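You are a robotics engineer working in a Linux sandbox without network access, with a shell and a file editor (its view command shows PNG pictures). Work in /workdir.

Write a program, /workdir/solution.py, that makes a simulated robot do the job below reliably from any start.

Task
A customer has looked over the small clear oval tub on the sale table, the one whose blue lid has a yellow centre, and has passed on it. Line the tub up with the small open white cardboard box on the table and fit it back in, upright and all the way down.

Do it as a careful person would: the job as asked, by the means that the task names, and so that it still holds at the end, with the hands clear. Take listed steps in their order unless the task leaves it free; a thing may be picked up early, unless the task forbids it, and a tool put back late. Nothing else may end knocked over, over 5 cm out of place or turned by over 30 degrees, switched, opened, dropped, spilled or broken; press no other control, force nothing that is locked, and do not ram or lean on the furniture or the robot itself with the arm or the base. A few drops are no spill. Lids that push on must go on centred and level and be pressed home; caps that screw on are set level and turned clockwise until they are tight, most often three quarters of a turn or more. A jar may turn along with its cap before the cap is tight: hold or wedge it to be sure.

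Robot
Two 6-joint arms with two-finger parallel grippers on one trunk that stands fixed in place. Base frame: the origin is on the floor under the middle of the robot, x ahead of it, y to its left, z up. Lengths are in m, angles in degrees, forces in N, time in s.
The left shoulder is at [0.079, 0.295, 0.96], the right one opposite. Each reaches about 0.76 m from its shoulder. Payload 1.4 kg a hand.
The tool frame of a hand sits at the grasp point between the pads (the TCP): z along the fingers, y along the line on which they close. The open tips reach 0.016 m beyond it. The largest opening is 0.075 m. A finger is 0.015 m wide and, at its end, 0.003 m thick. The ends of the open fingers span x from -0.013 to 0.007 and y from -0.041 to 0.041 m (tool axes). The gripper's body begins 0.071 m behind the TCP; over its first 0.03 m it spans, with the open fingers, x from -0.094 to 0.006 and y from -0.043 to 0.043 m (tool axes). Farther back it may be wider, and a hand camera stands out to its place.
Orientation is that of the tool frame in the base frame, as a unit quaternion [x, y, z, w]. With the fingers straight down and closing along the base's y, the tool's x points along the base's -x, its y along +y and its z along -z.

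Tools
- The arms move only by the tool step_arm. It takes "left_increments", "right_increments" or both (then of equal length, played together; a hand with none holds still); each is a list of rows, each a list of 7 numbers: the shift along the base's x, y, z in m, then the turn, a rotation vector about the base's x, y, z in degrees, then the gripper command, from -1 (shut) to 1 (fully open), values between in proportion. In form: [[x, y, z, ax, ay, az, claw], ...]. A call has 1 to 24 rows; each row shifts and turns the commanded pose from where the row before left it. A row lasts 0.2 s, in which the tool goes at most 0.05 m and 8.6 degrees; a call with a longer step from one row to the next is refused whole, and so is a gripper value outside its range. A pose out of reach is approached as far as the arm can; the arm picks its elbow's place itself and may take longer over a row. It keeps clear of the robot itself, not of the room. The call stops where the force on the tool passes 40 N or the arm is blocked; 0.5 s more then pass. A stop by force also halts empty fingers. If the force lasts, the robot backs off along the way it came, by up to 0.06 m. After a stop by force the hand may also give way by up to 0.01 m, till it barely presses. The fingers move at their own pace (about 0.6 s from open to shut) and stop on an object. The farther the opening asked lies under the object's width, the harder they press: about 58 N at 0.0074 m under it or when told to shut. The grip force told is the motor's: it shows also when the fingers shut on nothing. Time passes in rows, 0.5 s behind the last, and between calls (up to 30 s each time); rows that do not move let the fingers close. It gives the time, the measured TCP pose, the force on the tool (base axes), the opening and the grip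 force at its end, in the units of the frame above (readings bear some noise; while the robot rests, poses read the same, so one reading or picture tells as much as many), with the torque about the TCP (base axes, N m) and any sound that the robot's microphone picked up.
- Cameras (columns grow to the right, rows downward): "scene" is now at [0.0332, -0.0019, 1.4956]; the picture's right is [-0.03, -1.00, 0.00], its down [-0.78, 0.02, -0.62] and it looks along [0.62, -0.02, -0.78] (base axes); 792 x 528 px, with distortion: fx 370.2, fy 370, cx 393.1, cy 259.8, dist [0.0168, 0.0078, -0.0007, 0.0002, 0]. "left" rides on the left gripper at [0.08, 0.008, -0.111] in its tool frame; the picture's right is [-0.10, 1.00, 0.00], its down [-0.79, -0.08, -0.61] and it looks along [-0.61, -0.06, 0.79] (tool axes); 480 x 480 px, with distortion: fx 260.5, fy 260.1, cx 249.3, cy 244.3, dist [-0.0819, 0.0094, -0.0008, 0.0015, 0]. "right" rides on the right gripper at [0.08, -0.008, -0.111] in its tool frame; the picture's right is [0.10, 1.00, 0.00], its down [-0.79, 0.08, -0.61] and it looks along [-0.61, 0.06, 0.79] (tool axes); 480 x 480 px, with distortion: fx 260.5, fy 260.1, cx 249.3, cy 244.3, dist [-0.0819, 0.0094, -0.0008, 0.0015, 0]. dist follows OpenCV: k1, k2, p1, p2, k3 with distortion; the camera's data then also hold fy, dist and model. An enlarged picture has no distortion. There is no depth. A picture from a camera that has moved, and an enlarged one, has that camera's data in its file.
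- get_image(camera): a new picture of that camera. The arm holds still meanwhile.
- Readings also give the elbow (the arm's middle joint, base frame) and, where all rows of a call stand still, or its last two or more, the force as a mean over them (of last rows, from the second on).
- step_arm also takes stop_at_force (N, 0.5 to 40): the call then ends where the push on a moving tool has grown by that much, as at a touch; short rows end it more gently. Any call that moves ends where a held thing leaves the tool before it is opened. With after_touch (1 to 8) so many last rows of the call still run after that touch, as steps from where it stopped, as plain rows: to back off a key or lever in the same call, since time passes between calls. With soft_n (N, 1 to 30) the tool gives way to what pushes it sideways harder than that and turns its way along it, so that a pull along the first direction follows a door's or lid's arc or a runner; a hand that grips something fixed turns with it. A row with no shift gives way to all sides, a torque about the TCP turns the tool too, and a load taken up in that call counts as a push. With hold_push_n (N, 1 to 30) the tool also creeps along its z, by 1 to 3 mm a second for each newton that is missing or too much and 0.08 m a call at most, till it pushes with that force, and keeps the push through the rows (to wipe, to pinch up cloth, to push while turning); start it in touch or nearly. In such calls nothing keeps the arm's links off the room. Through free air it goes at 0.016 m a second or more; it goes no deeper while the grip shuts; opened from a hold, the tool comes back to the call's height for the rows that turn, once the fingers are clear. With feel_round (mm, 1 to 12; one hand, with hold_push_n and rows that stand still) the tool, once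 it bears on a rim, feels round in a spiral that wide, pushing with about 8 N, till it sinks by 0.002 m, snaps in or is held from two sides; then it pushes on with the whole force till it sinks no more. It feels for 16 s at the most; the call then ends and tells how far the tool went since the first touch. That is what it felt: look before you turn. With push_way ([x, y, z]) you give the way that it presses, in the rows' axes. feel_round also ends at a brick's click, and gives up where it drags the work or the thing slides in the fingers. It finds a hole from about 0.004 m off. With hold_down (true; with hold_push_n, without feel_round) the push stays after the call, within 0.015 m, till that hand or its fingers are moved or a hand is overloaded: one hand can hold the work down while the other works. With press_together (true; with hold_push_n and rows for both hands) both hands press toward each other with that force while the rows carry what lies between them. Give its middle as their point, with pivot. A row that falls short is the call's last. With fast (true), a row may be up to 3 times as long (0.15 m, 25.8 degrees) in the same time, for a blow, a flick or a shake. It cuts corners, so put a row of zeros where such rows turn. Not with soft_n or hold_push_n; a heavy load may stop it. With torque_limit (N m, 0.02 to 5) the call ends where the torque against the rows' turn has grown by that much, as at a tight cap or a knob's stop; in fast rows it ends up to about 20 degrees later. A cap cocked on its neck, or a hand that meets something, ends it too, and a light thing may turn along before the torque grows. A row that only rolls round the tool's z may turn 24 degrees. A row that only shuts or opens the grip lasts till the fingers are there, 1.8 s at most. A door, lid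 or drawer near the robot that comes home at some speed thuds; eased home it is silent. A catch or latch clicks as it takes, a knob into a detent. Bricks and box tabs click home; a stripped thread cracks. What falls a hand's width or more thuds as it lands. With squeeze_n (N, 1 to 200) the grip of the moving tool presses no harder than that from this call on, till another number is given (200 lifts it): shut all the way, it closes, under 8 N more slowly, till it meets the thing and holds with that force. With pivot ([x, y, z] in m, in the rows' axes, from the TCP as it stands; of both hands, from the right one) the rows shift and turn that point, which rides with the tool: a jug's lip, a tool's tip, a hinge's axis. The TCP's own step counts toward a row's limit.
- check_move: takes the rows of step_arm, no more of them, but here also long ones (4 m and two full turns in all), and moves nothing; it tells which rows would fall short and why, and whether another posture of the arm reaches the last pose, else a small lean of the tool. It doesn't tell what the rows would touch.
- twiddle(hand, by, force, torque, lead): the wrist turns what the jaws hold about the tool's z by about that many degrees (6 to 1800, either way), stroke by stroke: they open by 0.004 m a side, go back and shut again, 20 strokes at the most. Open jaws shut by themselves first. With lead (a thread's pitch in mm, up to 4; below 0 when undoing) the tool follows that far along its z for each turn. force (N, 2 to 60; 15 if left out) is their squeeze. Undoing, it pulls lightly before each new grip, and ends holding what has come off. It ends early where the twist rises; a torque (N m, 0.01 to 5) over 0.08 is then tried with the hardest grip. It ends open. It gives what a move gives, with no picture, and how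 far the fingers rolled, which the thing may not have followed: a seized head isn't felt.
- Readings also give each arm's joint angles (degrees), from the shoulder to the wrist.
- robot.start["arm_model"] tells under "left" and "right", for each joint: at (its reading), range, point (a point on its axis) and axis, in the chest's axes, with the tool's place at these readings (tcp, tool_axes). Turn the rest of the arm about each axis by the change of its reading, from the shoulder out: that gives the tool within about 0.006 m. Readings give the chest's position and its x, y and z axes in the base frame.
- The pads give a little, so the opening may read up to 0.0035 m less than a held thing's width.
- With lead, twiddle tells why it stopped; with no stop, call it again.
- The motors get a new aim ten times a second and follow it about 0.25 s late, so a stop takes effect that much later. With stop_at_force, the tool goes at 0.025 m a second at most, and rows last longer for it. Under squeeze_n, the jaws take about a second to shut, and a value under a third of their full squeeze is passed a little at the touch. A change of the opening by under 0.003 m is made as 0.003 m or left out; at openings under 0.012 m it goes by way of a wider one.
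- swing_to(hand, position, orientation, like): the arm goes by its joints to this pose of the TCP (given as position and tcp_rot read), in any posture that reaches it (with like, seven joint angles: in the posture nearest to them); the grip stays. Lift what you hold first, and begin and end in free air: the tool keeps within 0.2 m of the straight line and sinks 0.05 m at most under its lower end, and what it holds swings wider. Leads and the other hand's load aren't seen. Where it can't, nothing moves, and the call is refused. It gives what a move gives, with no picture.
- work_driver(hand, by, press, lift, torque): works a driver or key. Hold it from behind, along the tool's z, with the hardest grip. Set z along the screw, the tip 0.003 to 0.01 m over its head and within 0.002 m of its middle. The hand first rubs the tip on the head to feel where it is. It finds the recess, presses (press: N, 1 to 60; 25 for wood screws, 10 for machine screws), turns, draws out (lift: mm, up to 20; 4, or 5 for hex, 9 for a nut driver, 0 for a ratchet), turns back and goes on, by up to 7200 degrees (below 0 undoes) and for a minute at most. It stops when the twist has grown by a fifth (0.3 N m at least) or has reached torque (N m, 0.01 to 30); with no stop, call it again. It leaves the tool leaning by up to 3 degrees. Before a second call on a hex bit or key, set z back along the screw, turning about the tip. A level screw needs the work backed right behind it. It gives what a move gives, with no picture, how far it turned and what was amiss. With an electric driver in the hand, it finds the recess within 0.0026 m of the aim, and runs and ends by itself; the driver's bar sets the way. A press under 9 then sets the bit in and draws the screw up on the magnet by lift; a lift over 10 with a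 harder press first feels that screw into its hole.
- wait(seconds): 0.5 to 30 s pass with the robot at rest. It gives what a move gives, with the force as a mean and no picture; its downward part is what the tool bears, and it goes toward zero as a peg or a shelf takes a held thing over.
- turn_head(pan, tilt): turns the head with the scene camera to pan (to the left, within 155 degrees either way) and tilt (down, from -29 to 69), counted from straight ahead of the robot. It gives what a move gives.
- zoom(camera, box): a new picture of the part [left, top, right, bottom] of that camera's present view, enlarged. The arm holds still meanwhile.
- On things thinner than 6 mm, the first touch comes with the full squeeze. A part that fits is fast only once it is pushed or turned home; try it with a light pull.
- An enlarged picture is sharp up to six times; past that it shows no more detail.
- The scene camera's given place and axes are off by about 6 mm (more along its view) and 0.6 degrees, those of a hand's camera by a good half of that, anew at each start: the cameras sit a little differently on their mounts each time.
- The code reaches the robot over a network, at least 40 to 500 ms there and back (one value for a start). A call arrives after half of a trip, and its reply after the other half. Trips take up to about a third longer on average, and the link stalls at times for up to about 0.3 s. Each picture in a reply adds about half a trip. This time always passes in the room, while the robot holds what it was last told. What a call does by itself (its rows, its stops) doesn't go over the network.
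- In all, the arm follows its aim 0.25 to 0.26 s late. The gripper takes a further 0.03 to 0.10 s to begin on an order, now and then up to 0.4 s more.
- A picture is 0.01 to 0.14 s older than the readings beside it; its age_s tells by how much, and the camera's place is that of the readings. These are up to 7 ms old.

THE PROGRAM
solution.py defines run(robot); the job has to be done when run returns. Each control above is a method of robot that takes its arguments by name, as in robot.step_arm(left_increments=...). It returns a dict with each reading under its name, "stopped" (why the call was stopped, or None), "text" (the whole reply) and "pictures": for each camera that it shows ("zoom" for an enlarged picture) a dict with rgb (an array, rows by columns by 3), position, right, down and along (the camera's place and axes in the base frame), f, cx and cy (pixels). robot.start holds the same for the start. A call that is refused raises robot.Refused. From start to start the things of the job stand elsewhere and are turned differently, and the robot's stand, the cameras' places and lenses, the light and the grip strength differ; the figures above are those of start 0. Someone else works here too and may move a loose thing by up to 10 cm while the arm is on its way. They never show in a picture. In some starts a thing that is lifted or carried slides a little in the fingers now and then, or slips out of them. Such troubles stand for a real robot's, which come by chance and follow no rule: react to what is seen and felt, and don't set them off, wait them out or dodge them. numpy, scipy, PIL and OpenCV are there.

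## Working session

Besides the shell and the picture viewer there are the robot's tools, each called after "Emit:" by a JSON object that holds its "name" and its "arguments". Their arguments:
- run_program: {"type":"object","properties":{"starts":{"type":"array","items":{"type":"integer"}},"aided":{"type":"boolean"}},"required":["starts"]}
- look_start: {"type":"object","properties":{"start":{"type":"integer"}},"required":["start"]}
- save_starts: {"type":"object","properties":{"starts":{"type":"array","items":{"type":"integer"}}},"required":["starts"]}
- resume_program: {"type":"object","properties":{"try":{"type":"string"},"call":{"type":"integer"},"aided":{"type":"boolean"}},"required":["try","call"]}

Start 0 reads:
time: 0.0
left_position: [0.3324, 0.2135, 0.9954]
left_tcp_rot: [0.001, 1.0, 0.0, 0.002]
left_ft_force: [0.4, -0.2, 0.0]
left_wrist_torque: [0.01, 0.01, -0.04]
left_grip_width: 0.0751
left_grasp_force: 0.1
left_joint angles: [15.3, 12.2, 0.0, 87.5, 80.1, 90.0, 15.3]
left_elbow: [0.133, 0.28, 1.2181]
right_position: [0.2653, -0.0616, 0.9958]
right_tcp_rot: [-0.001, 1.0, 0.005, 0.0]
right_ft_force: [0.5, -0.4, 0.0]
right_wrist_torque: [0.02, -0.02, 0.01]
right_grip_width: 0.0751
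right_grasp_force: 0.0
right_joint angles: [43.6, 15.8, 0.0, 82.9, 80.9, 89.6, 43.4]
right_elbow: [0.1268, -0.237, 1.214]
chest position: [-0.0002, 0.0001, 0.9601]
chest axes: [[1.0, -0.0004, 0.0], [0.0004, 1.0, 0.0], [0.0, 0.0, 1.0]]
head pan, tilt: [-1.4, 51.5]
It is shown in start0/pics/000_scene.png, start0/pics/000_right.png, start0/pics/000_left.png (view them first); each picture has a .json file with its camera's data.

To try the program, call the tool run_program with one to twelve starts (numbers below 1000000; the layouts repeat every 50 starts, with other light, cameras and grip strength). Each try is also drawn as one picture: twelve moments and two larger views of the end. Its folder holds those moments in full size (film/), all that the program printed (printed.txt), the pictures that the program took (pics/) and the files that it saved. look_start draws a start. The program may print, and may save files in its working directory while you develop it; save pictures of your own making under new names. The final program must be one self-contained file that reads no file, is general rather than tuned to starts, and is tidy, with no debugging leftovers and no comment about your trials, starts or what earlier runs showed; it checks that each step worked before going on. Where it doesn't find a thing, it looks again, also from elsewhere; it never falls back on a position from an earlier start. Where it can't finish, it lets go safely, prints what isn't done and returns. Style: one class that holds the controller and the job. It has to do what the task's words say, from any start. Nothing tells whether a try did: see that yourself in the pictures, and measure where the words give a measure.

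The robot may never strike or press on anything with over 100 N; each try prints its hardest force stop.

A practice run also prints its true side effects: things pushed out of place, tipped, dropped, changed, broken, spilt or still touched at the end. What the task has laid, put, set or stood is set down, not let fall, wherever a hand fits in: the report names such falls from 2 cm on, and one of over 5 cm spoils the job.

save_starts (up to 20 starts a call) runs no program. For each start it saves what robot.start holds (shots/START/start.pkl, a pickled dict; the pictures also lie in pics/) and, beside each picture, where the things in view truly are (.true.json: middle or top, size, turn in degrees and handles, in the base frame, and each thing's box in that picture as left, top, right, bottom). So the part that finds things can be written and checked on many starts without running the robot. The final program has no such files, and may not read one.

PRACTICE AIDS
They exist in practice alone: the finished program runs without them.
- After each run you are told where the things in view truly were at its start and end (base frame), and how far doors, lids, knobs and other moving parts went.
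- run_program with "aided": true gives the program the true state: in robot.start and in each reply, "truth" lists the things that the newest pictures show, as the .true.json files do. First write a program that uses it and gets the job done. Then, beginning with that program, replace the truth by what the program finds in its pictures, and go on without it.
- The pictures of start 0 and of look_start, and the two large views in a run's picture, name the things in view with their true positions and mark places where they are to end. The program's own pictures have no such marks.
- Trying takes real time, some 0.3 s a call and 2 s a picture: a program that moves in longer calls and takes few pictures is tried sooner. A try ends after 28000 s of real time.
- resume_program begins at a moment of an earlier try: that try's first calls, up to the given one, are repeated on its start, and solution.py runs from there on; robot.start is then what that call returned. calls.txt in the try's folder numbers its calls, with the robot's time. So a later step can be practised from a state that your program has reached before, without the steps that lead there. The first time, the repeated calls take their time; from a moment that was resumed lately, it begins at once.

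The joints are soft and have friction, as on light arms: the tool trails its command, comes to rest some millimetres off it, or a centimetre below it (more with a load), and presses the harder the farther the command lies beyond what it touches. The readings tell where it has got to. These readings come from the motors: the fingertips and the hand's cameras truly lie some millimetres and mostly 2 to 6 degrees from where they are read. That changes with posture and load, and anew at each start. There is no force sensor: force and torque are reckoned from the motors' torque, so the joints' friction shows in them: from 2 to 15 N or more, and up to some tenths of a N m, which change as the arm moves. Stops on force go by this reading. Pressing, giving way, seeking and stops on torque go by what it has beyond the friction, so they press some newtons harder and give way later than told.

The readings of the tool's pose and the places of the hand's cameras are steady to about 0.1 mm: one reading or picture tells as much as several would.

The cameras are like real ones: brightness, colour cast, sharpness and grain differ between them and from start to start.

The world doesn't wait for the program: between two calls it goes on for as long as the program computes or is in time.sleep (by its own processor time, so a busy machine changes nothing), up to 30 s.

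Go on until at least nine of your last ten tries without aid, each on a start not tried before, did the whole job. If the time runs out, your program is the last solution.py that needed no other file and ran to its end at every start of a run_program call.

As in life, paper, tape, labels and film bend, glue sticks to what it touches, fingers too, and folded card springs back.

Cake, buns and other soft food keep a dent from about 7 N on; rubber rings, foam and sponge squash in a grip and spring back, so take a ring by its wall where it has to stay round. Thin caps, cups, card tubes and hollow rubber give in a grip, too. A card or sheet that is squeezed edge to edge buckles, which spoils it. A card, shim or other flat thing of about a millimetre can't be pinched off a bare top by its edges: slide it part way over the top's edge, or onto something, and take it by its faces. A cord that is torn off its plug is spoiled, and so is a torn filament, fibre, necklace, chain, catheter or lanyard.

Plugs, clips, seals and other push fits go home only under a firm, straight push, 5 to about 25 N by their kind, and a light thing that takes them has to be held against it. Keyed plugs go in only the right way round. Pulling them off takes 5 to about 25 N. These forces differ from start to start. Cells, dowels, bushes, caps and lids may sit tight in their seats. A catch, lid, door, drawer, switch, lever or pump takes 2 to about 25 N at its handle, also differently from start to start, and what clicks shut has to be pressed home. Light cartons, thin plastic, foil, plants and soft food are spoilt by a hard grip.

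```bash
cd /workdir; ls -laR . | head -50; cat start0/pics/*.json
```

```text
.:
total 16
drwxr-xr-x  4 agent agent 4096 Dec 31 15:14 .
drwxr-xr-x 22 root  root  4096 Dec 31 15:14 ..
drwxr-xr-x  2 agent agent 4096 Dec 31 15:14 pics
drwxr-xr-x  3 agent agent 4096 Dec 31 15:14 start0

./pics:
total 8
drwxr-xr-x 2 agent agent 4096 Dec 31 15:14 .
drwxr-xr-x 4 agent agent 4096 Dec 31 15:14 ..

./start0:
total 12
drwxr-xr-x 3 agent agent 4096 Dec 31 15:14 .
drwxr-xr-x 4 agent agent 4096 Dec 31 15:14 ..
drwxr-xr-x 2 agent agent 4096 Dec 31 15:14 pics

./start0/pics:
total 1244
drwxr-xr-x 2 agent agent   4096 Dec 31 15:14 .
drwxr-xr-x 3 agent agent   4096 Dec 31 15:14 ..
-rw-r--r-- 1 agent agent    275 Jan  1  1970 000_left.json
-rw-r--r-- 1 agent agent 307948 Jan  1  1970 000_left.png
-rw-r--r-- 1 agent agent    274 Jan  1  1970 000_right.json
-rw-r--r-- 1 agent agent 277932 Jan  1  1970 000_right.png
-rw-r--r-- 1 agent agent    278 Jan  1  1970 000_scene.json
-rw-r--r-- 1 agent agent 662274 Jan  1  1970 000_scene.png
{"position": [0.252, 0.222, 1.1067], "right": [0.0993, 0.9951, 0.0006], "down": [0.7851, -0.0787, 0.6144], "along": [0.6114, -0.0605, -0.789], "f": 260.5, "cx": 249.3, "cy": 244.3, "fy": 260.1, "dist": [-0.0819, 0.0094, -0.0008, 0.0015, 0], "model": "radial", "age_s": 0.096}{"position": [0.1846, -0.0709, 1.107], "right": [-0.0986, 0.995, 0.0105], "down": [0.7863, 0.0714, 0.6138], "along": [0.61, 0.0688, -0.7894], "f": 260.5, "cx": 249.3, "cy": 244.3, "fy": 260.1, "dist": [-0.0819, 0.0094, -0.0008, 0.0015, 0], "model": "radial", "age_s": 0.084}{"position": [0.0332, -0.0019, 1.4956], "right": [-0.0253, -0.9997, 0.0], "down": [-0.7822, 0.0198, -0.6227], "along": [0.6225, -0.0158, -0.7825], "f": 370.2, "cx": 393.1, "cy": 259.8, "fy": 370.0, "dist": [0.0168, 0.0078, -0.0007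, 0.0002, 0], "model": "radial", "age_s": 0.081}
```

View /workdir/start0/pics/000_scene.png

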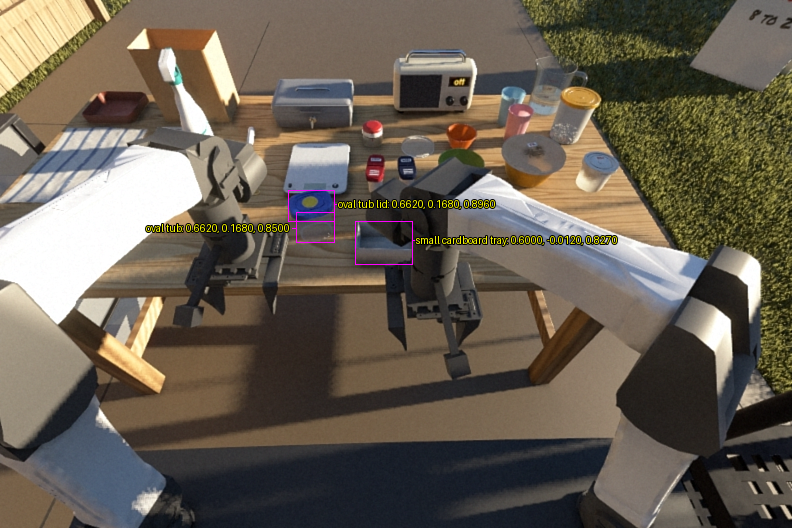

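View /workdir/start0/pics/000_right.png

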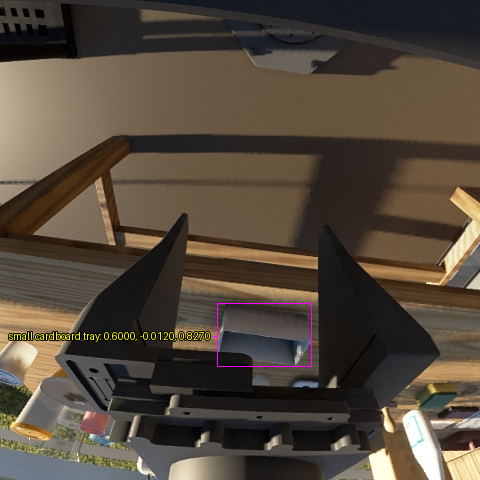

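View /workdir/start0/pics/000_left.png

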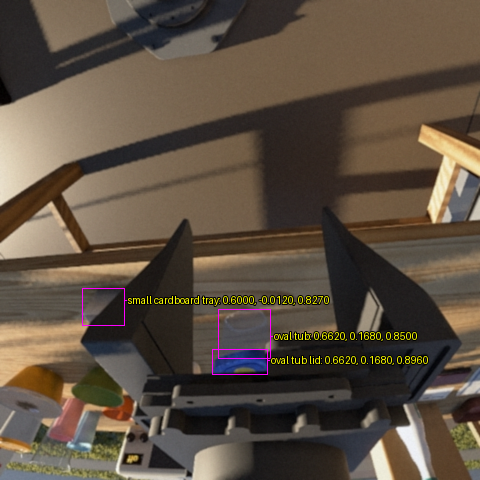

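Emit:
{"name": "save_starts", "arguments": {"starts": [0,1,2,3,4,5,6,7,8,9,10,11,12,13,14,15,16,17,18,19]}}

```text
shots/0: start.pkl, pics/000_scene.true.json, pics/000_right.true.json, pics/000_left.true.json
shots/1: start.pkl, pics/000_scene.true.json, pics/000_right.true.json, pics/000_left.true.json
shots/2: start.pkl, pics/000_scene.true.json, pics/000_right.true.json, pics/000_left.true.json
shots/3: start.pkl, pics/000_scene.true.json, pics/000_right.true.json, pics/000_left.true.json
shots/4: start.pkl, pics/000_scene.true.json, pics/000_right.true.json, pics/000_left.true.json
shots/5: start.pkl, pics/000_scene.true.json, pics/000_right.true.json, pics/000_left.true.json
shots/6: start.pkl, pics/000_scene.true.json, pics/000_right.true.json, pics/000_left.true.json
shots/7: start.pkl, pics/000_scene.true.json, pics/000_right.true.json, pics/000_left.true.json
shots/8: start.pkl, pics/000_scene.true.json, pics/000_right.true.json, pics/000_left.true.json
shots/9: start.pkl, pics/000_scene.true.json, pics/000_right.true.json, pics/000_left.true.json
shots/10: start.pkl, pics/000_scene.true.json, pics/000_right.true.json, pics/000_left.true.json
shots/11: start.pkl, pics/000_scene.true.json, pics/000_right.true.json, pics/000_left.true.json
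shots/12: start.pkl, pics/000_scene.true.json, pics/000_right.true.json, pics/000_left.true.json
shots/13: start.pkl, pics/000_scene.true.json, pics/000_right.true.json, pics/000_left.true.json
shots/14: start.pkl, pics/000_scene.true.json, pics/000_right.true.json, pics/000_left.true.json
shots/15: start.pkl, pics/000_scene.true.json, pics/000_right.true.json, pics/000_left.true.json
shots/16: start.pkl, pics/000_scene.true.json, pics/000_right.true.json, pics/000_left.true.json
shots/17: start.pkl, pics/000_scene.true.json, pics/000_right.true.json, pics/000_left.true.json
shots/18: start.pkl, pics/000_scene.true.json, pics/000_right.true.json, pics/000_left.true.json
shots/19: start.pkl, pics/000_scene.true.json, pics/000_right.true.json, pics/000_left.true.json
```

```bash
cd /workdir; ls shots shots/0 shots/0/pics; cat shots/0/pics/*.true.json; nproc; free -g; python3 -c "import cv2,scipy,numpy;print(cv2.__version__,scipy.__version__,numpy.__version__)"; pip list 2>/dev/null
```

```text
shots:
0
1
10
11
12
13
14
15
16
17
18
19
2
3
4
5
6
7
8
9

shots/0:
pics
start.pkl

shots/0/pics:
000_left.json
000_left.png
000_left.true.json
000_right.json
000_right.png
000_right.true.json
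000_scene.json
000_scene.png
000_scene.true.json
{"time_s": 0.0, "things": [{"name": "oval tub", "centre": [0.662, 0.168, 0.85], "size": [0.088, 0.068, 0.1], "yaw": -70.0, "tilt": 0, "foot_top_z": [0.8, 0.9], "box": [218, 309, 270, 358]}, {"name": "oval tub lid", "centre": [0.662, 0.168, 0.896], "size": [0.099, 0.076, 0.016], "yaw": -70.0, "tilt": 0, "foot_top_z": [0.888, 0.904], "box": [212, 349, 267, 374]}, {"name": "small cardboard tray", "centre": [0.6, -0.012, 0.827], "size": [0.085, 0.15, 0.055], "yaw": 177.0, "tilt": 0, "foot_top_z": [0.8, 0.855], "box": [82, 288, 124, 325]}]}{"time_s": 0.0, "things": [{"name": "oval tub", "centre": [0.662, 0.168, 0.85], "size": [0.088, 0.068, 0.1], "yaw": -70.0, "tilt": 0, "foot_top_z": [0.8, 0.9]}, {"name": "oval tub lid", "centre": [0.662, 0.168, 0.896], "size": [0.099, 0.076, 0.016], "yaw": -70.0, "tilt": 0, "foot_top_z": [0.888, 0.904]}, {"name": "small cardboard tray", "centre": [0.6, -0.012, 0.827], "size": [0.085, 0.15, 0.055], "yaw": 177.0, "tilt": 0, "foot_top_z": [0.8, 0.855], "box": [217, 303, 311, 366]}]}{"time_s": 0.0, "things": [{"name": "oval tub", "centre": [0.662, 0.168, 0.85], "size": [0.088, 0.068, 0.1], "yaw": -70.0, "tilt": 0, "foot_top_z": [0.8, 0.9], "box": [296, 212, 334, 242]}, {"name": "oval tub lid", "centre": [0.662, 0.168, 0.896], "size": [0.099, 0.076, 0.016], "yaw": -70.0, "tilt": 0, "foot_top_z": [0.888, 0.904], "box": [288, 190, 334, 221]}, {"name": "small cardboard tray", "centre": [0.6, -0.012, 0.827], "size": [0.085, 0.15, 0.055], "yaw": 177.0, "tilt": 0, "foot_top_z": [0.8, 0.855], "box": [355, 221, 412, 264]}]}2
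               total        used        free      shared  buff/cache   available
Mem:               3           0           3           0           0           3
Swap:              0           0           0
4.12.0 1.16.1 2.3.5
```

Emit:
{"name": "save_starts", "arguments": {"starts": [20,21,22,23,24,25,26,27,28,29]}}

```text
shots/20: start.pkl, pics/000_scene.true.json, pics/000_right.true.json, pics/000_left.true.json
shots/21: start.pkl, pics/000_scene.true.json, pics/000_right.true.json, pics/000_left.true.json
shots/22: start.pkl, pics/000_scene.true.json, pics/000_right.true.json, pics/000_left.true.json
shots/23: start.pkl, pics/000_scene.true.json, pics/000_right.true.json, pics/000_left.true.json
shots/24: start.pkl, pics/000_scene.true.json, pics/000_right.true.json, pics/000_left.true.json
shots/25: start.pkl, pics/000_scene.true.json, pics/000_right.true.json, pics/000_left.true.json
shots/26: start.pkl, pics/000_scene.true.json, pics/000_right.true.json, pics/000_left.true.json
shots/27: start.pkl, pics/000_scene.true.json, pics/000_right.true.json, pics/000_left.true.json
shots/28: start.pkl, pics/000_scene.true.json, pics/000_right.true.json, pics/000_left.true.json
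shots/29: start.pkl, pics/000_scene.true.json, pics/000_right.true.json, pics/000_left.true.json
```

```bash
cd /workdir; cat > ls.py <<'E'
import json,pickle,glob
import numpy as np
for s in range(30):
    t=json.load(open(f'shots/{s}/pics/000_scene.true.json'))['things']
    d=pickle.load(open(f'shots/{s}/start.pkl','rb'))
    print(s, ' | '.join(f"{x['name'][-4:]} {x['centre']} {x['size']} {x['yaw']} {x['foot_top_z']}" for x in t))
d=pickle.load(open(f'shots/0/start.pkl','rb'))
for k,v in d.items():
    if k!='pictures': print(k,v)
print({k:(v if k!='rgb' else v.shape) for k,v in d['pictures']['scene'].items()})
E
python3 ls.py
```

```text
0  tub [0.662, 0.168, 0.85] [0.088, 0.068, 0.1] -70.0 [0.8, 0.9] |  lid [0.662, 0.168, 0.896] [0.099, 0.076, 0.016] -70.0 [0.888, 0.904] | tray [0.6, -0.012, 0.827] [0.085, 0.15, 0.055] 177.0 [0.8, 0.855]
1  tub [0.608, 0.202, 0.85] [0.088, 0.068, 0.1] 83.0 [0.8, 0.9] |  lid [0.608, 0.202, 0.896] [0.099, 0.076, 0.016] 83.0 [0.888, 0.904] | tray [0.559, 0.005, 0.827] [0.085, 0.15, 0.055] 22.0 [0.8, 0.855]Traceback (most recent call last):
  File "/workdir/ls.py", line 6, in <module>
    print(s, ' | '.join(f"{x['name'][-4:]} {x['centre']} {x['size']} {x['yaw']} {x['foot_top_z']}" for x in t))
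             ~~~~~~~~~~^^^^^^^^^^^^^^^^^^^^^^^^^^^^^^^^^^^^^^^^^^^^^^^^^^^^^^^^^^^^^^^^^^^^^^^^^^^^^^^^^^^^^^^
  File "/workdir/ls.py", line 6, in <genexpr>
    print(s, ' | '.join(f"{x['name'][-4:]} {x['centre']} {x['size']} {x['yaw']} {x['foot_top_z']}" for x in t))
                                            ~^^^^^^^^^^
KeyError: 'centre'
```

```bash
cd /workdir; cat shots/2/pics/*scene.true.json; echo; cat > ls.py <<'E'
import json,pickle,glob
import numpy as np
for s in range(30):
    t=json.load(open(f'shots/{s}/pics/000_scene.true.json'))['things']
    d=pickle.load(open(f'shots/{s}/start.pkl','rb'))
    print(s, ' | '.join(f"{x['name'][-4:]} {x.get('centre',x.get('top'))} {x.get('size')} {x.get('yaw')} {x.get('foot_top_z')}" for x in t))
d=pickle.load(open(f'shots/0/start.pkl','rb'))
for k,v in d.items():
    if k!='pictures': print(k,v)
print({k:(v if k!='rgb' else v.shape) for k,v in d['pictures']['scene'].items()})
E
python3 ls.py
```

```text
{"time_s": 0.0, "things": [{"name": "oval tub", "centre": [0.676, 0.228, 0.85], "size": [0.088, 0.068, 0.1], "yaw": 155.0, "tilt": 0, "foot_top_z": [0.8, 0.9], "box": [293, 228, 330, 266]}, {"name": "white box", "top": [0.613, 0.054, 0.804], "size": [0.079, 0.144], "yaw": 176.0}, {"name": "small cardboard tray", "centre": [0.613, 0.054, 0.827], "size": [0.085, 0.15, 0.055], "yaw": 176.0, "tilt": 0, "foot_top_z": [0.8, 0.855], "box": [347, 244, 416, 293]}]}
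0  tub [0.662, 0.168, 0.85] [0.088, 0.068, 0.1] -70.0 [0.8, 0.9] |  lid [0.662, 0.168, 0.896] [0.099, 0.076, 0.016] -70.0 [0.888, 0.904] | tray [0.6, -0.012, 0.827] [0.085, 0.15, 0.055] 177.0 [0.8, 0.855]
1  tub [0.608, 0.202, 0.85] [0.088, 0.068, 0.1] 83.0 [0.8, 0.9] |  lid [0.608, 0.202, 0.896] [0.099, 0.076, 0.016] 83.0 [0.888, 0.904] | tray [0.559, 0.005, 0.827] [0.085, 0.15, 0.055] 22.0 [0.8, 0.855]
2  tub [0.676, 0.228, 0.85] [0.088, 0.068, 0.1] 155.0 [0.8, 0.9] |  box [0.613, 0.054, 0.804] [0.079, 0.144] 176.0 None | tray [0.613, 0.054, 0.827] [0.085, 0.15, 0.055] 176.0 [0.8, 0.855]
3  tub [0.538, 0.176, 0.85] [0.088, 0.068, 0.1] 1.0 [0.8, 0.9] |  box [0.535, -0.034, 0.804] [0.079, 0.144] -39.0 None |  lid [0.538, 0.176, 0.896] [0.099, 0.076, 0.016] 1.0 [0.888, 0.904] | tray [0.535, -0.034, 0.827] [0.085, 0.15, 0.055] -39.0 [0.8, 0.855]
4  tub [0.669, 0.065, 0.85] [0.088, 0.068, 0.1] -54.0 [0.8, 0.9] |  box [0.594, -0.11, 0.804] [0.079, 0.144] -79.0 None |  lid [0.669, 0.065, 0.896] [0.099, 0.076, 0.016] -54.0 [0.888, 0.904] | tray [0.594, -0.11, 0.827] [0.085, 0.15, 0.055] -79.0 [0.8, 0.855]
5  tub [0.635, 0.224, 0.85] [0.088, 0.068, 0.1] -123.0 [0.8, 0.9] | tray [0.581, -0.208, 0.827] [0.085, 0.15, 0.055] -28.0 [0.8, 0.855]
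6  tub [0.618, 0.157, 0.85] [0.088, 0.068, 0.1] 143.0 [0.8, 0.9] |  box [0.59, 0.001, 0.804] [0.079, 0.144] -90.0 None |  lid [0.618, 0.157, 0.896] [0.099, 0.076, 0.016] 143.0 [0.888, 0.904] | tray [0.59, 0.001, 0.827] [0.085, 0.15, 0.055] -90.0 [0.8, 0.855]
7  tub [0.508, 0.266, 0.85] [0.088, 0.068, 0.1] -109.0 [0.8, 0.9] |  box [0.526, -0.023, 0.804] [0.079, 0.144] -85.0 None |  lid [0.508, 0.266, 0.896] [0.099, 0.076, 0.016] -109.0 [0.888, 0.904] | tray [0.526, -0.023, 0.827] [0.085, 0.15, 0.055] -85.0 [0.8, 0.855]
8  tub [0.588, 0.094, 0.85] [0.088, 0.068, 0.1] -76.0 [0.8, 0.9] | tray [0.609, -0.193, 0.827] [0.085, 0.15, 0.055] -166.0 [0.8, 0.855] |  lid [0.588, 0.094, 0.896] [0.099, 0.076, 0.016] -76.0 [0.888, 0.904]
9  tub [0.682, 0.056, 0.85] [0.088, 0.068, 0.1] -80.0 [0.8, 0.9] |  box [0.544, -0.098, 0.804] [0.079, 0.144] -174.0 None | tray [0.544, -0.098, 0.827] [0.085, 0.15, 0.055] -174.0 [0.8, 0.855] |  lid [0.682, 0.056, 0.896] [0.099, 0.076, 0.016] -80.0 [0.888, 0.904]
10  tub [0.527, 0.172, 0.85] [0.088, 0.068, 0.1] 50.0 [0.8, 0.9] |  box [0.565, -0.101, 0.804] [0.079, 0.144] -103.0 None | tray [0.565, -0.101, 0.827] [0.085, 0.15, 0.055] -103.0 [0.8, 0.855] |  lid [0.527, 0.172, 0.896] [0.099, 0.076, 0.016] 50.0 [0.888, 0.904]
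11  tub [0.614, 0.106, 0.85] [0.088, 0.068, 0.1] -120.0 [0.8, 0.9] |  box [0.584, -0.148, 0.804] [0.079, 0.144] 60.0 None | tray [0.584, -0.148, 0.827] [0.085, 0.15, 0.055] 60.0 [0.8, 0.855] |  lid [0.614, 0.106, 0.896] [0.099, 0.076, 0.016] -120.0 [0.888, 0.904]
12  tub [0.644, 0.056, 0.85] [0.088, 0.068, 0.1] -11.0 [0.8, 0.9] |  box [0.643, -0.207, 0.804] [0.079, 0.144] 46.0 None | tray [0.643, -0.207, 0.827] [0.085, 0.15, 0.055] 46.0 [0.8, 0.855] |  lid [0.644, 0.056, 0.896] [0.099, 0.076, 0.016] -11.0 [0.888, 0.904]
13  tub [0.553, 0.162, 0.85] [0.088, 0.068, 0.1] -13.0 [0.8, 0.9] |  box [0.561, -0.078, 0.804] [0.079, 0.144] -66.0 None |  lid [0.553, 0.162, 0.896] [0.099, 0.076, 0.016] -13.0 [0.888, 0.904] | tray [0.561, -0.078, 0.827] [0.085, 0.15, 0.055] -66.0 [0.8, 0.855]
14  tub [0.723, 0.11, 0.85] [0.088, 0.068, 0.1] -126.0 [0.8, 0.9] |  box [0.556, -0.104, 0.804] [0.079, 0.144] 179.0 None | tray [0.556, -0.104, 0.827] [0.085, 0.15, 0.055] 179.0 [0.8, 0.855] |  lid [0.723, 0.11, 0.896] [0.099, 0.076, 0.016] -126.0 [0.888, 0.904]
15  tub [0.527, 0.069, 0.85] [0.088, 0.068, 0.1] 54.0 [0.8, 0.9] |  box [0.621, -0.214, 0.804] [0.079, 0.144] -15.0 None |  lid [0.527, 0.069, 0.896] [0.099, 0.076, 0.016] 54.0 [0.888, 0.904] | tray [0.621, -0.214, 0.827] [0.085, 0.15, 0.055] -15.0 [0.8, 0.855]
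16  tub [0.618, 0.199, 0.85] [0.088, 0.068, 0.1] -114.0 [0.8, 0.9] |  box [0.525, -0.208, 0.804] [0.079, 0.144] 126.0 None | tray [0.525, -0.208, 0.827] [0.085, 0.15, 0.055] 126.0 [0.8, 0.855] |  lid [0.618, 0.199, 0.896] [0.099, 0.076, 0.016] -114.0 [0.888, 0.904]
17  tub [0.493, 0.139, 0.85] [0.088, 0.068, 0.1] -70.0 [0.8, 0.9] |  box [0.593, -0.019, 0.804] [0.079, 0.144] -123.0 None |  lid [0.493, 0.139, 0.896] [0.099, 0.076, 0.016] -70.0 [0.888, 0.904] | tray [0.593, -0.019, 0.827] [0.085, 0.15, 0.055] -123.0 [0.8, 0.855]
18  tub [0.551, 0.137, 0.85] [0.088, 0.068, 0.1] 42.0 [0.8, 0.9] |  lid [0.551, 0.137, 0.896] [0.099, 0.076, 0.016] 42.0 [0.888, 0.904]
19  tub [0.61, 0.145, 0.85] [0.088, 0.068, 0.1] 180.0 [0.8, 0.9] | tray [0.56, -0.238, 0.827] [0.085, 0.15, 0.055] -102.0 [0.8, 0.855] |  lid [0.61, 0.145, 0.896] [0.099, 0.076, 0.016] 180.0 [0.888, 0.904]
20  tub [0.539, 0.231, 0.85] [0.088, 0.068, 0.1] -179.0 [0.8, 0.9] | tray [0.588, -0.123, 0.827] [0.085, 0.15, 0.055] -178.0 [0.8, 0.855] |  lid [0.539, 0.231, 0.896] [0.099, 0.076, 0.016] -179.0 [0.888, 0.904]
21  tub [0.5, 0.092, 0.85] [0.088, 0.068, 0.1] 156.0 [0.8, 0.9] |  box [0.652, -0.161, 0.804] [0.079, 0.144] 178.0 None |  lid [0.5, 0.092, 0.896] [0.099, 0.076, 0.016] 156.0 [0.888, 0.904] | tray [0.652, -0.161, 0.827] [0.085, 0.15, 0.055] 178.0 [0.8, 0.855]
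22  tub [0.72, 0.03, 0.85] [0.088, 0.068, 0.1] 73.0 [0.8, 0.9] |  box [0.639, -0.134, 0.804] [0.079, 0.144] 26.0 None | tray [0.639, -0.134, 0.827] [0.085, 0.15, 0.055] 26.0 [0.8, 0.855]
23  tub [0.548, 0.213, 0.85] [0.088, 0.068, 0.1] -143.0 [0.8, 0.9] |  box [0.639, 0.025, 0.804] [0.079, 0.144] 104.0 None |  lid [0.548, 0.213, 0.896] [0.099, 0.076, 0.016] -143.0 [0.888, 0.904] | tray [0.639, 0.025, 0.827] [0.085, 0.15, 0.055] 104.0 [0.8, 0.855]
24  tub [0.516, 0.013, 0.85] [0.088, 0.068, 0.1] -83.0 [0.8, 0.9] |  lid [0.516, 0.013, 0.896] [0.099, 0.076, 0.016] -83.0 [0.888, 0.904] | tray [0.611, -0.182, 0.827] [0.085, 0.15, 0.055] 171.0 [0.8, 0.855]
25  tub [0.546, 0.26, 0.85] [0.088, 0.068, 0.1] -118.0 [0.8, 0.9] | tray [0.61, -0.168, 0.827] [0.085, 0.15, 0.055] 9.0 [0.8, 0.855] |  lid [0.546, 0.26, 0.896] [0.099, 0.076, 0.016] -118.0 [0.888, 0.904]
26  tub [0.655, -0.052, 0.85] [0.088, 0.068, 0.1] 28.0 [0.8, 0.9] |  box [0.503, -0.136, 0.804] [0.079, 0.144] 158.0 None | tray [0.503, -0.136, 0.827] [0.085, 0.15, 0.055] 158.0 [0.8, 0.855] |  lid [0.655, -0.052, 0.896] [0.099, 0.076, 0.016] 28.0 [0.888, 0.904]
27  tub [0.614, -0.052, 0.85] [0.088, 0.068, 0.1] 12.0 [0.8, 0.9] |  box [0.527, -0.183, 0.804] [0.079, 0.144] 81.0 None | tray [0.527, -0.183, 0.827] [0.085, 0.15, 0.055] 81.0 [0.8, 0.855] |  lid [0.614, -0.052, 0.896] [0.099, 0.076, 0.016] 12.0 [0.888, 0.904]
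28  tub [0.554, 0.2, 0.85] [0.088, 0.068, 0.1] 21.0 [0.8, 0.9] |  box [0.55, -0.06, 0.804] [0.079, 0.144] 140.0 None |  lid [0.554, 0.2, 0.896] [0.099, 0.076, 0.016] 21.0 [0.888, 0.904] | tray [0.55, -0.06, 0.827] [0.085, 0.15, 0.055] 140.0 [0.8, 0.855]
29  tub [0.526, 0.208, 0.85] [0.088, 0.068, 0.1] -27.0 [0.8, 0.9] |  lid [0.526, 0.208, 0.896] [0.099, 0.076, 0.016] -27.0 [0.888, 0.904] | tray [0.642, 0.016, 0.827] [0.085, 0.15, 0.055] -36.0 [0.8, 0.855]
stopped None
text time: 0.0
left_position: [0.3324, 0.2135, 0.9954]
left_tcp_rot: [0.001, 1.0, 0.0, 0.002]
left_ft_force: [0.4, -0.2, 0.0]
left_wrist_torque: [0.01, 0.01, -0.04]
left_grip_width: 0.0751
left_grasp_force: 0.1
left_joint angles: [15.3, 12.2, 0.0, 87.5, 80.1, 90.0, 15.3]
left_elbow: [0.133, 0.28, 1.2181]
right_position: [0.2653, -0.0616, 0.9958]
right_tcp_rot: [-0.001, 1.0, 0.005, 0.0]
right_ft_force: [0.5, -0.4, 0.0]
right_wrist_torque: [0.02, -0.02, 0.01]
right_grip_width: 0.0751
right_grasp_force: 0.0
right_joint angles: [43.6, 15.8, 0.0, 82.9, 80.9, 89.6, 43.4]
right_elbow: [0.1268, -0.237, 1.214]
chest position: [-0.0002, 0.0001, 0.9601]
chest axes: [[1.0, -0.0004, 0.0], [0.0004, 1.0, 0.0], [0.0, 0.0, 1.0]]
head pan, tilt: [-1.4, 51.5]
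time 0.0
left_position [0.3324, 0.2135, 0.9954]
left_tcp_rot [0.001, 1.0, 0.0, 0.002]
left_ft_force [0.4, -0.2, 0.0]
left_wrist_torque [0.01, 0.01, -0.04]
left_grip_width 0.0751
left_grasp_force 0.1
left_joint angles [15.3, 12.2, 0.0, 87.5, 80.1, 90.0, 15.3]
left_elbow [0.133, 0.28, 1.2181]
right_position [0.2653, -0.0616, 0.9958]
right_tcp_rot [-0.001, 1.0, 0.005, 0.0]
right_ft_force [0.5, -0.4, 0.0]
right_wrist_torque [0.02, -0.02, 0.01]
right_grip_width 0.0751
right_grasp_force 0.0
right_joint angles [43.6, 15.8, 0.0, 82.9, 80.9, 89.6, 43.4]
right_elbow [0.1268, -0.237, 1.214]
chest position [-0.0002, 0.0001, 0.9601]
chest axes [[1.0, -0.0004, 0.0], [0.0004, 1.0, 0.0], [0.0, 0.0, 1.0]]
head pan, tilt [-1.4, 51.5]
arm_model {'left': {'at': [15.32, 12.2, 0.0, 87.52, 80.12, 90.01, 15.27], 'range': [[-148.0, 173.0], [-88.0, 118.0], [0.0, 0.0], [2.0, 175.0], [-88.0, 88.0], [2.0, 178.0], [-118.0, 118.0]], 'point': [[0.06, 0.3, -0.0409], [0.0793, 0.2947, 0.0], [0.0793, 0.2947, 0.0], [0.1331, 0.2799, 0.258], [0.3758, 0.2135, 0.2758], [0.4141, 0.203, 0.2019], [0.376, 0.2134, 0.1665]], 'axis': [[0.0, 0.0, -1.0], [0.2642, 0.9645, 0.0], [0.0, 0.0, 0.0], [0.2642, 0.9645, 0.0], [0.2642, 0.9645, 0.0], [0.9645, -0.2642, 0.0027], [-0.0026, 0.0005, 1.0]], 'slides': [False, False, False, False, False, False, False], 'tcp': [0.3324, 0.2134, 0.0354], 'tool_axes': [[-1.0, 0.001, -0.0026], [0.001, 1.0, -0.0005], [0.0026, -0.0005, -1.0]]}, 'right': {'at': [43.56, 15.83, 0.0, 82.85, 80.9, 89.63, 43.45], 'range': [[-148.0, 173.0], [-88.0, 118.0], [0.0, 0.0], [2.0, 175.0], [-88.0, 88.0], [2.0, 178.0], [-118.0, 118.0]], 'point': [[0.06, -0.3, -0.0409], [0.0745, -0.2862, 0.0], [0.0745, -0.2862, 0.0], [0.1267, -0.2366, 0.254], [0.3087, -0.0634, 0.2763], [0.3377, -0.0358, 0.2026], [0.3092, -0.0627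, 0.167]], 'axis': [[0.0, 0.0, 1.0], [-0.6892, 0.7246, 0.0], [0.0, 0.0, 0.0], [-0.6892, 0.7246, 0.0], [-0.6892, 0.7246, 0.0], [-0.7246, -0.6891, -0.0073], [0.0008, 0.0097, -1.0]], 'slides': [False, False, False, False, False, False, False], 'tcp': [0.2653, -0.0615, 0.036], 'tool_axes': [[-1.0, -0.002, -0.0009], [-0.002, 1.0, 0.0097], [0.0008, 0.0097, -1.0]]}}
{'position': array([ 0.0332, -0.0019,  1.4956]), 'right': array([-0.0253, -0.9997,  0.    ]), 'down': array([-0.7822,  0.0198, -0.6227]), 'along': array([ 0.6225, -0.0158, -0.7825]), 'f': 370.2, 'cx': 393.1, 'cy': 259.8, 'fy': 370.0, 'dist': array([ 0.0168,  0.0078, -0.0007,  0.0002,  0.    ]), 'model': 'radial', 'age_s': 0.081, 'rgb': (528, 792, 3)}
```

```bash
cd /workdir; mkdir -p v; cat > mont.py <<'E'
import cv2,numpy as np,sys
def mont(ims,cols,out,scale=1):
    h=max(i.shape[0] for i in ims);w=max(i.shape[1] for i in ims)
    rows=(len(ims)+cols-1)//cols
    M=np.zeros((rows*h,cols*w,3),np.uint8)
    for k,i in enumerate(ims):
        M[k//cols*h:k//cols*h+i.shape[0],k%cols*w:k%cols*w+i.shape[1]]=i
    if scale!=1: M=cv2.resize(M,None,fx=scale,fy=scale,interpolation=cv2.INTER_AREA if scale<1 else cv2.INTER_CUBIC)
    cv2.imwrite(out,M)
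if __name__=='__main__':
    for a in (1,7):
        mont([cv2.imread(f'shots/{s}/pics/000_scene.png') for s in range(a,a+6)],2,f'v/m{a}.png')
E
python3 mont.py
```

```text
(no output)
```

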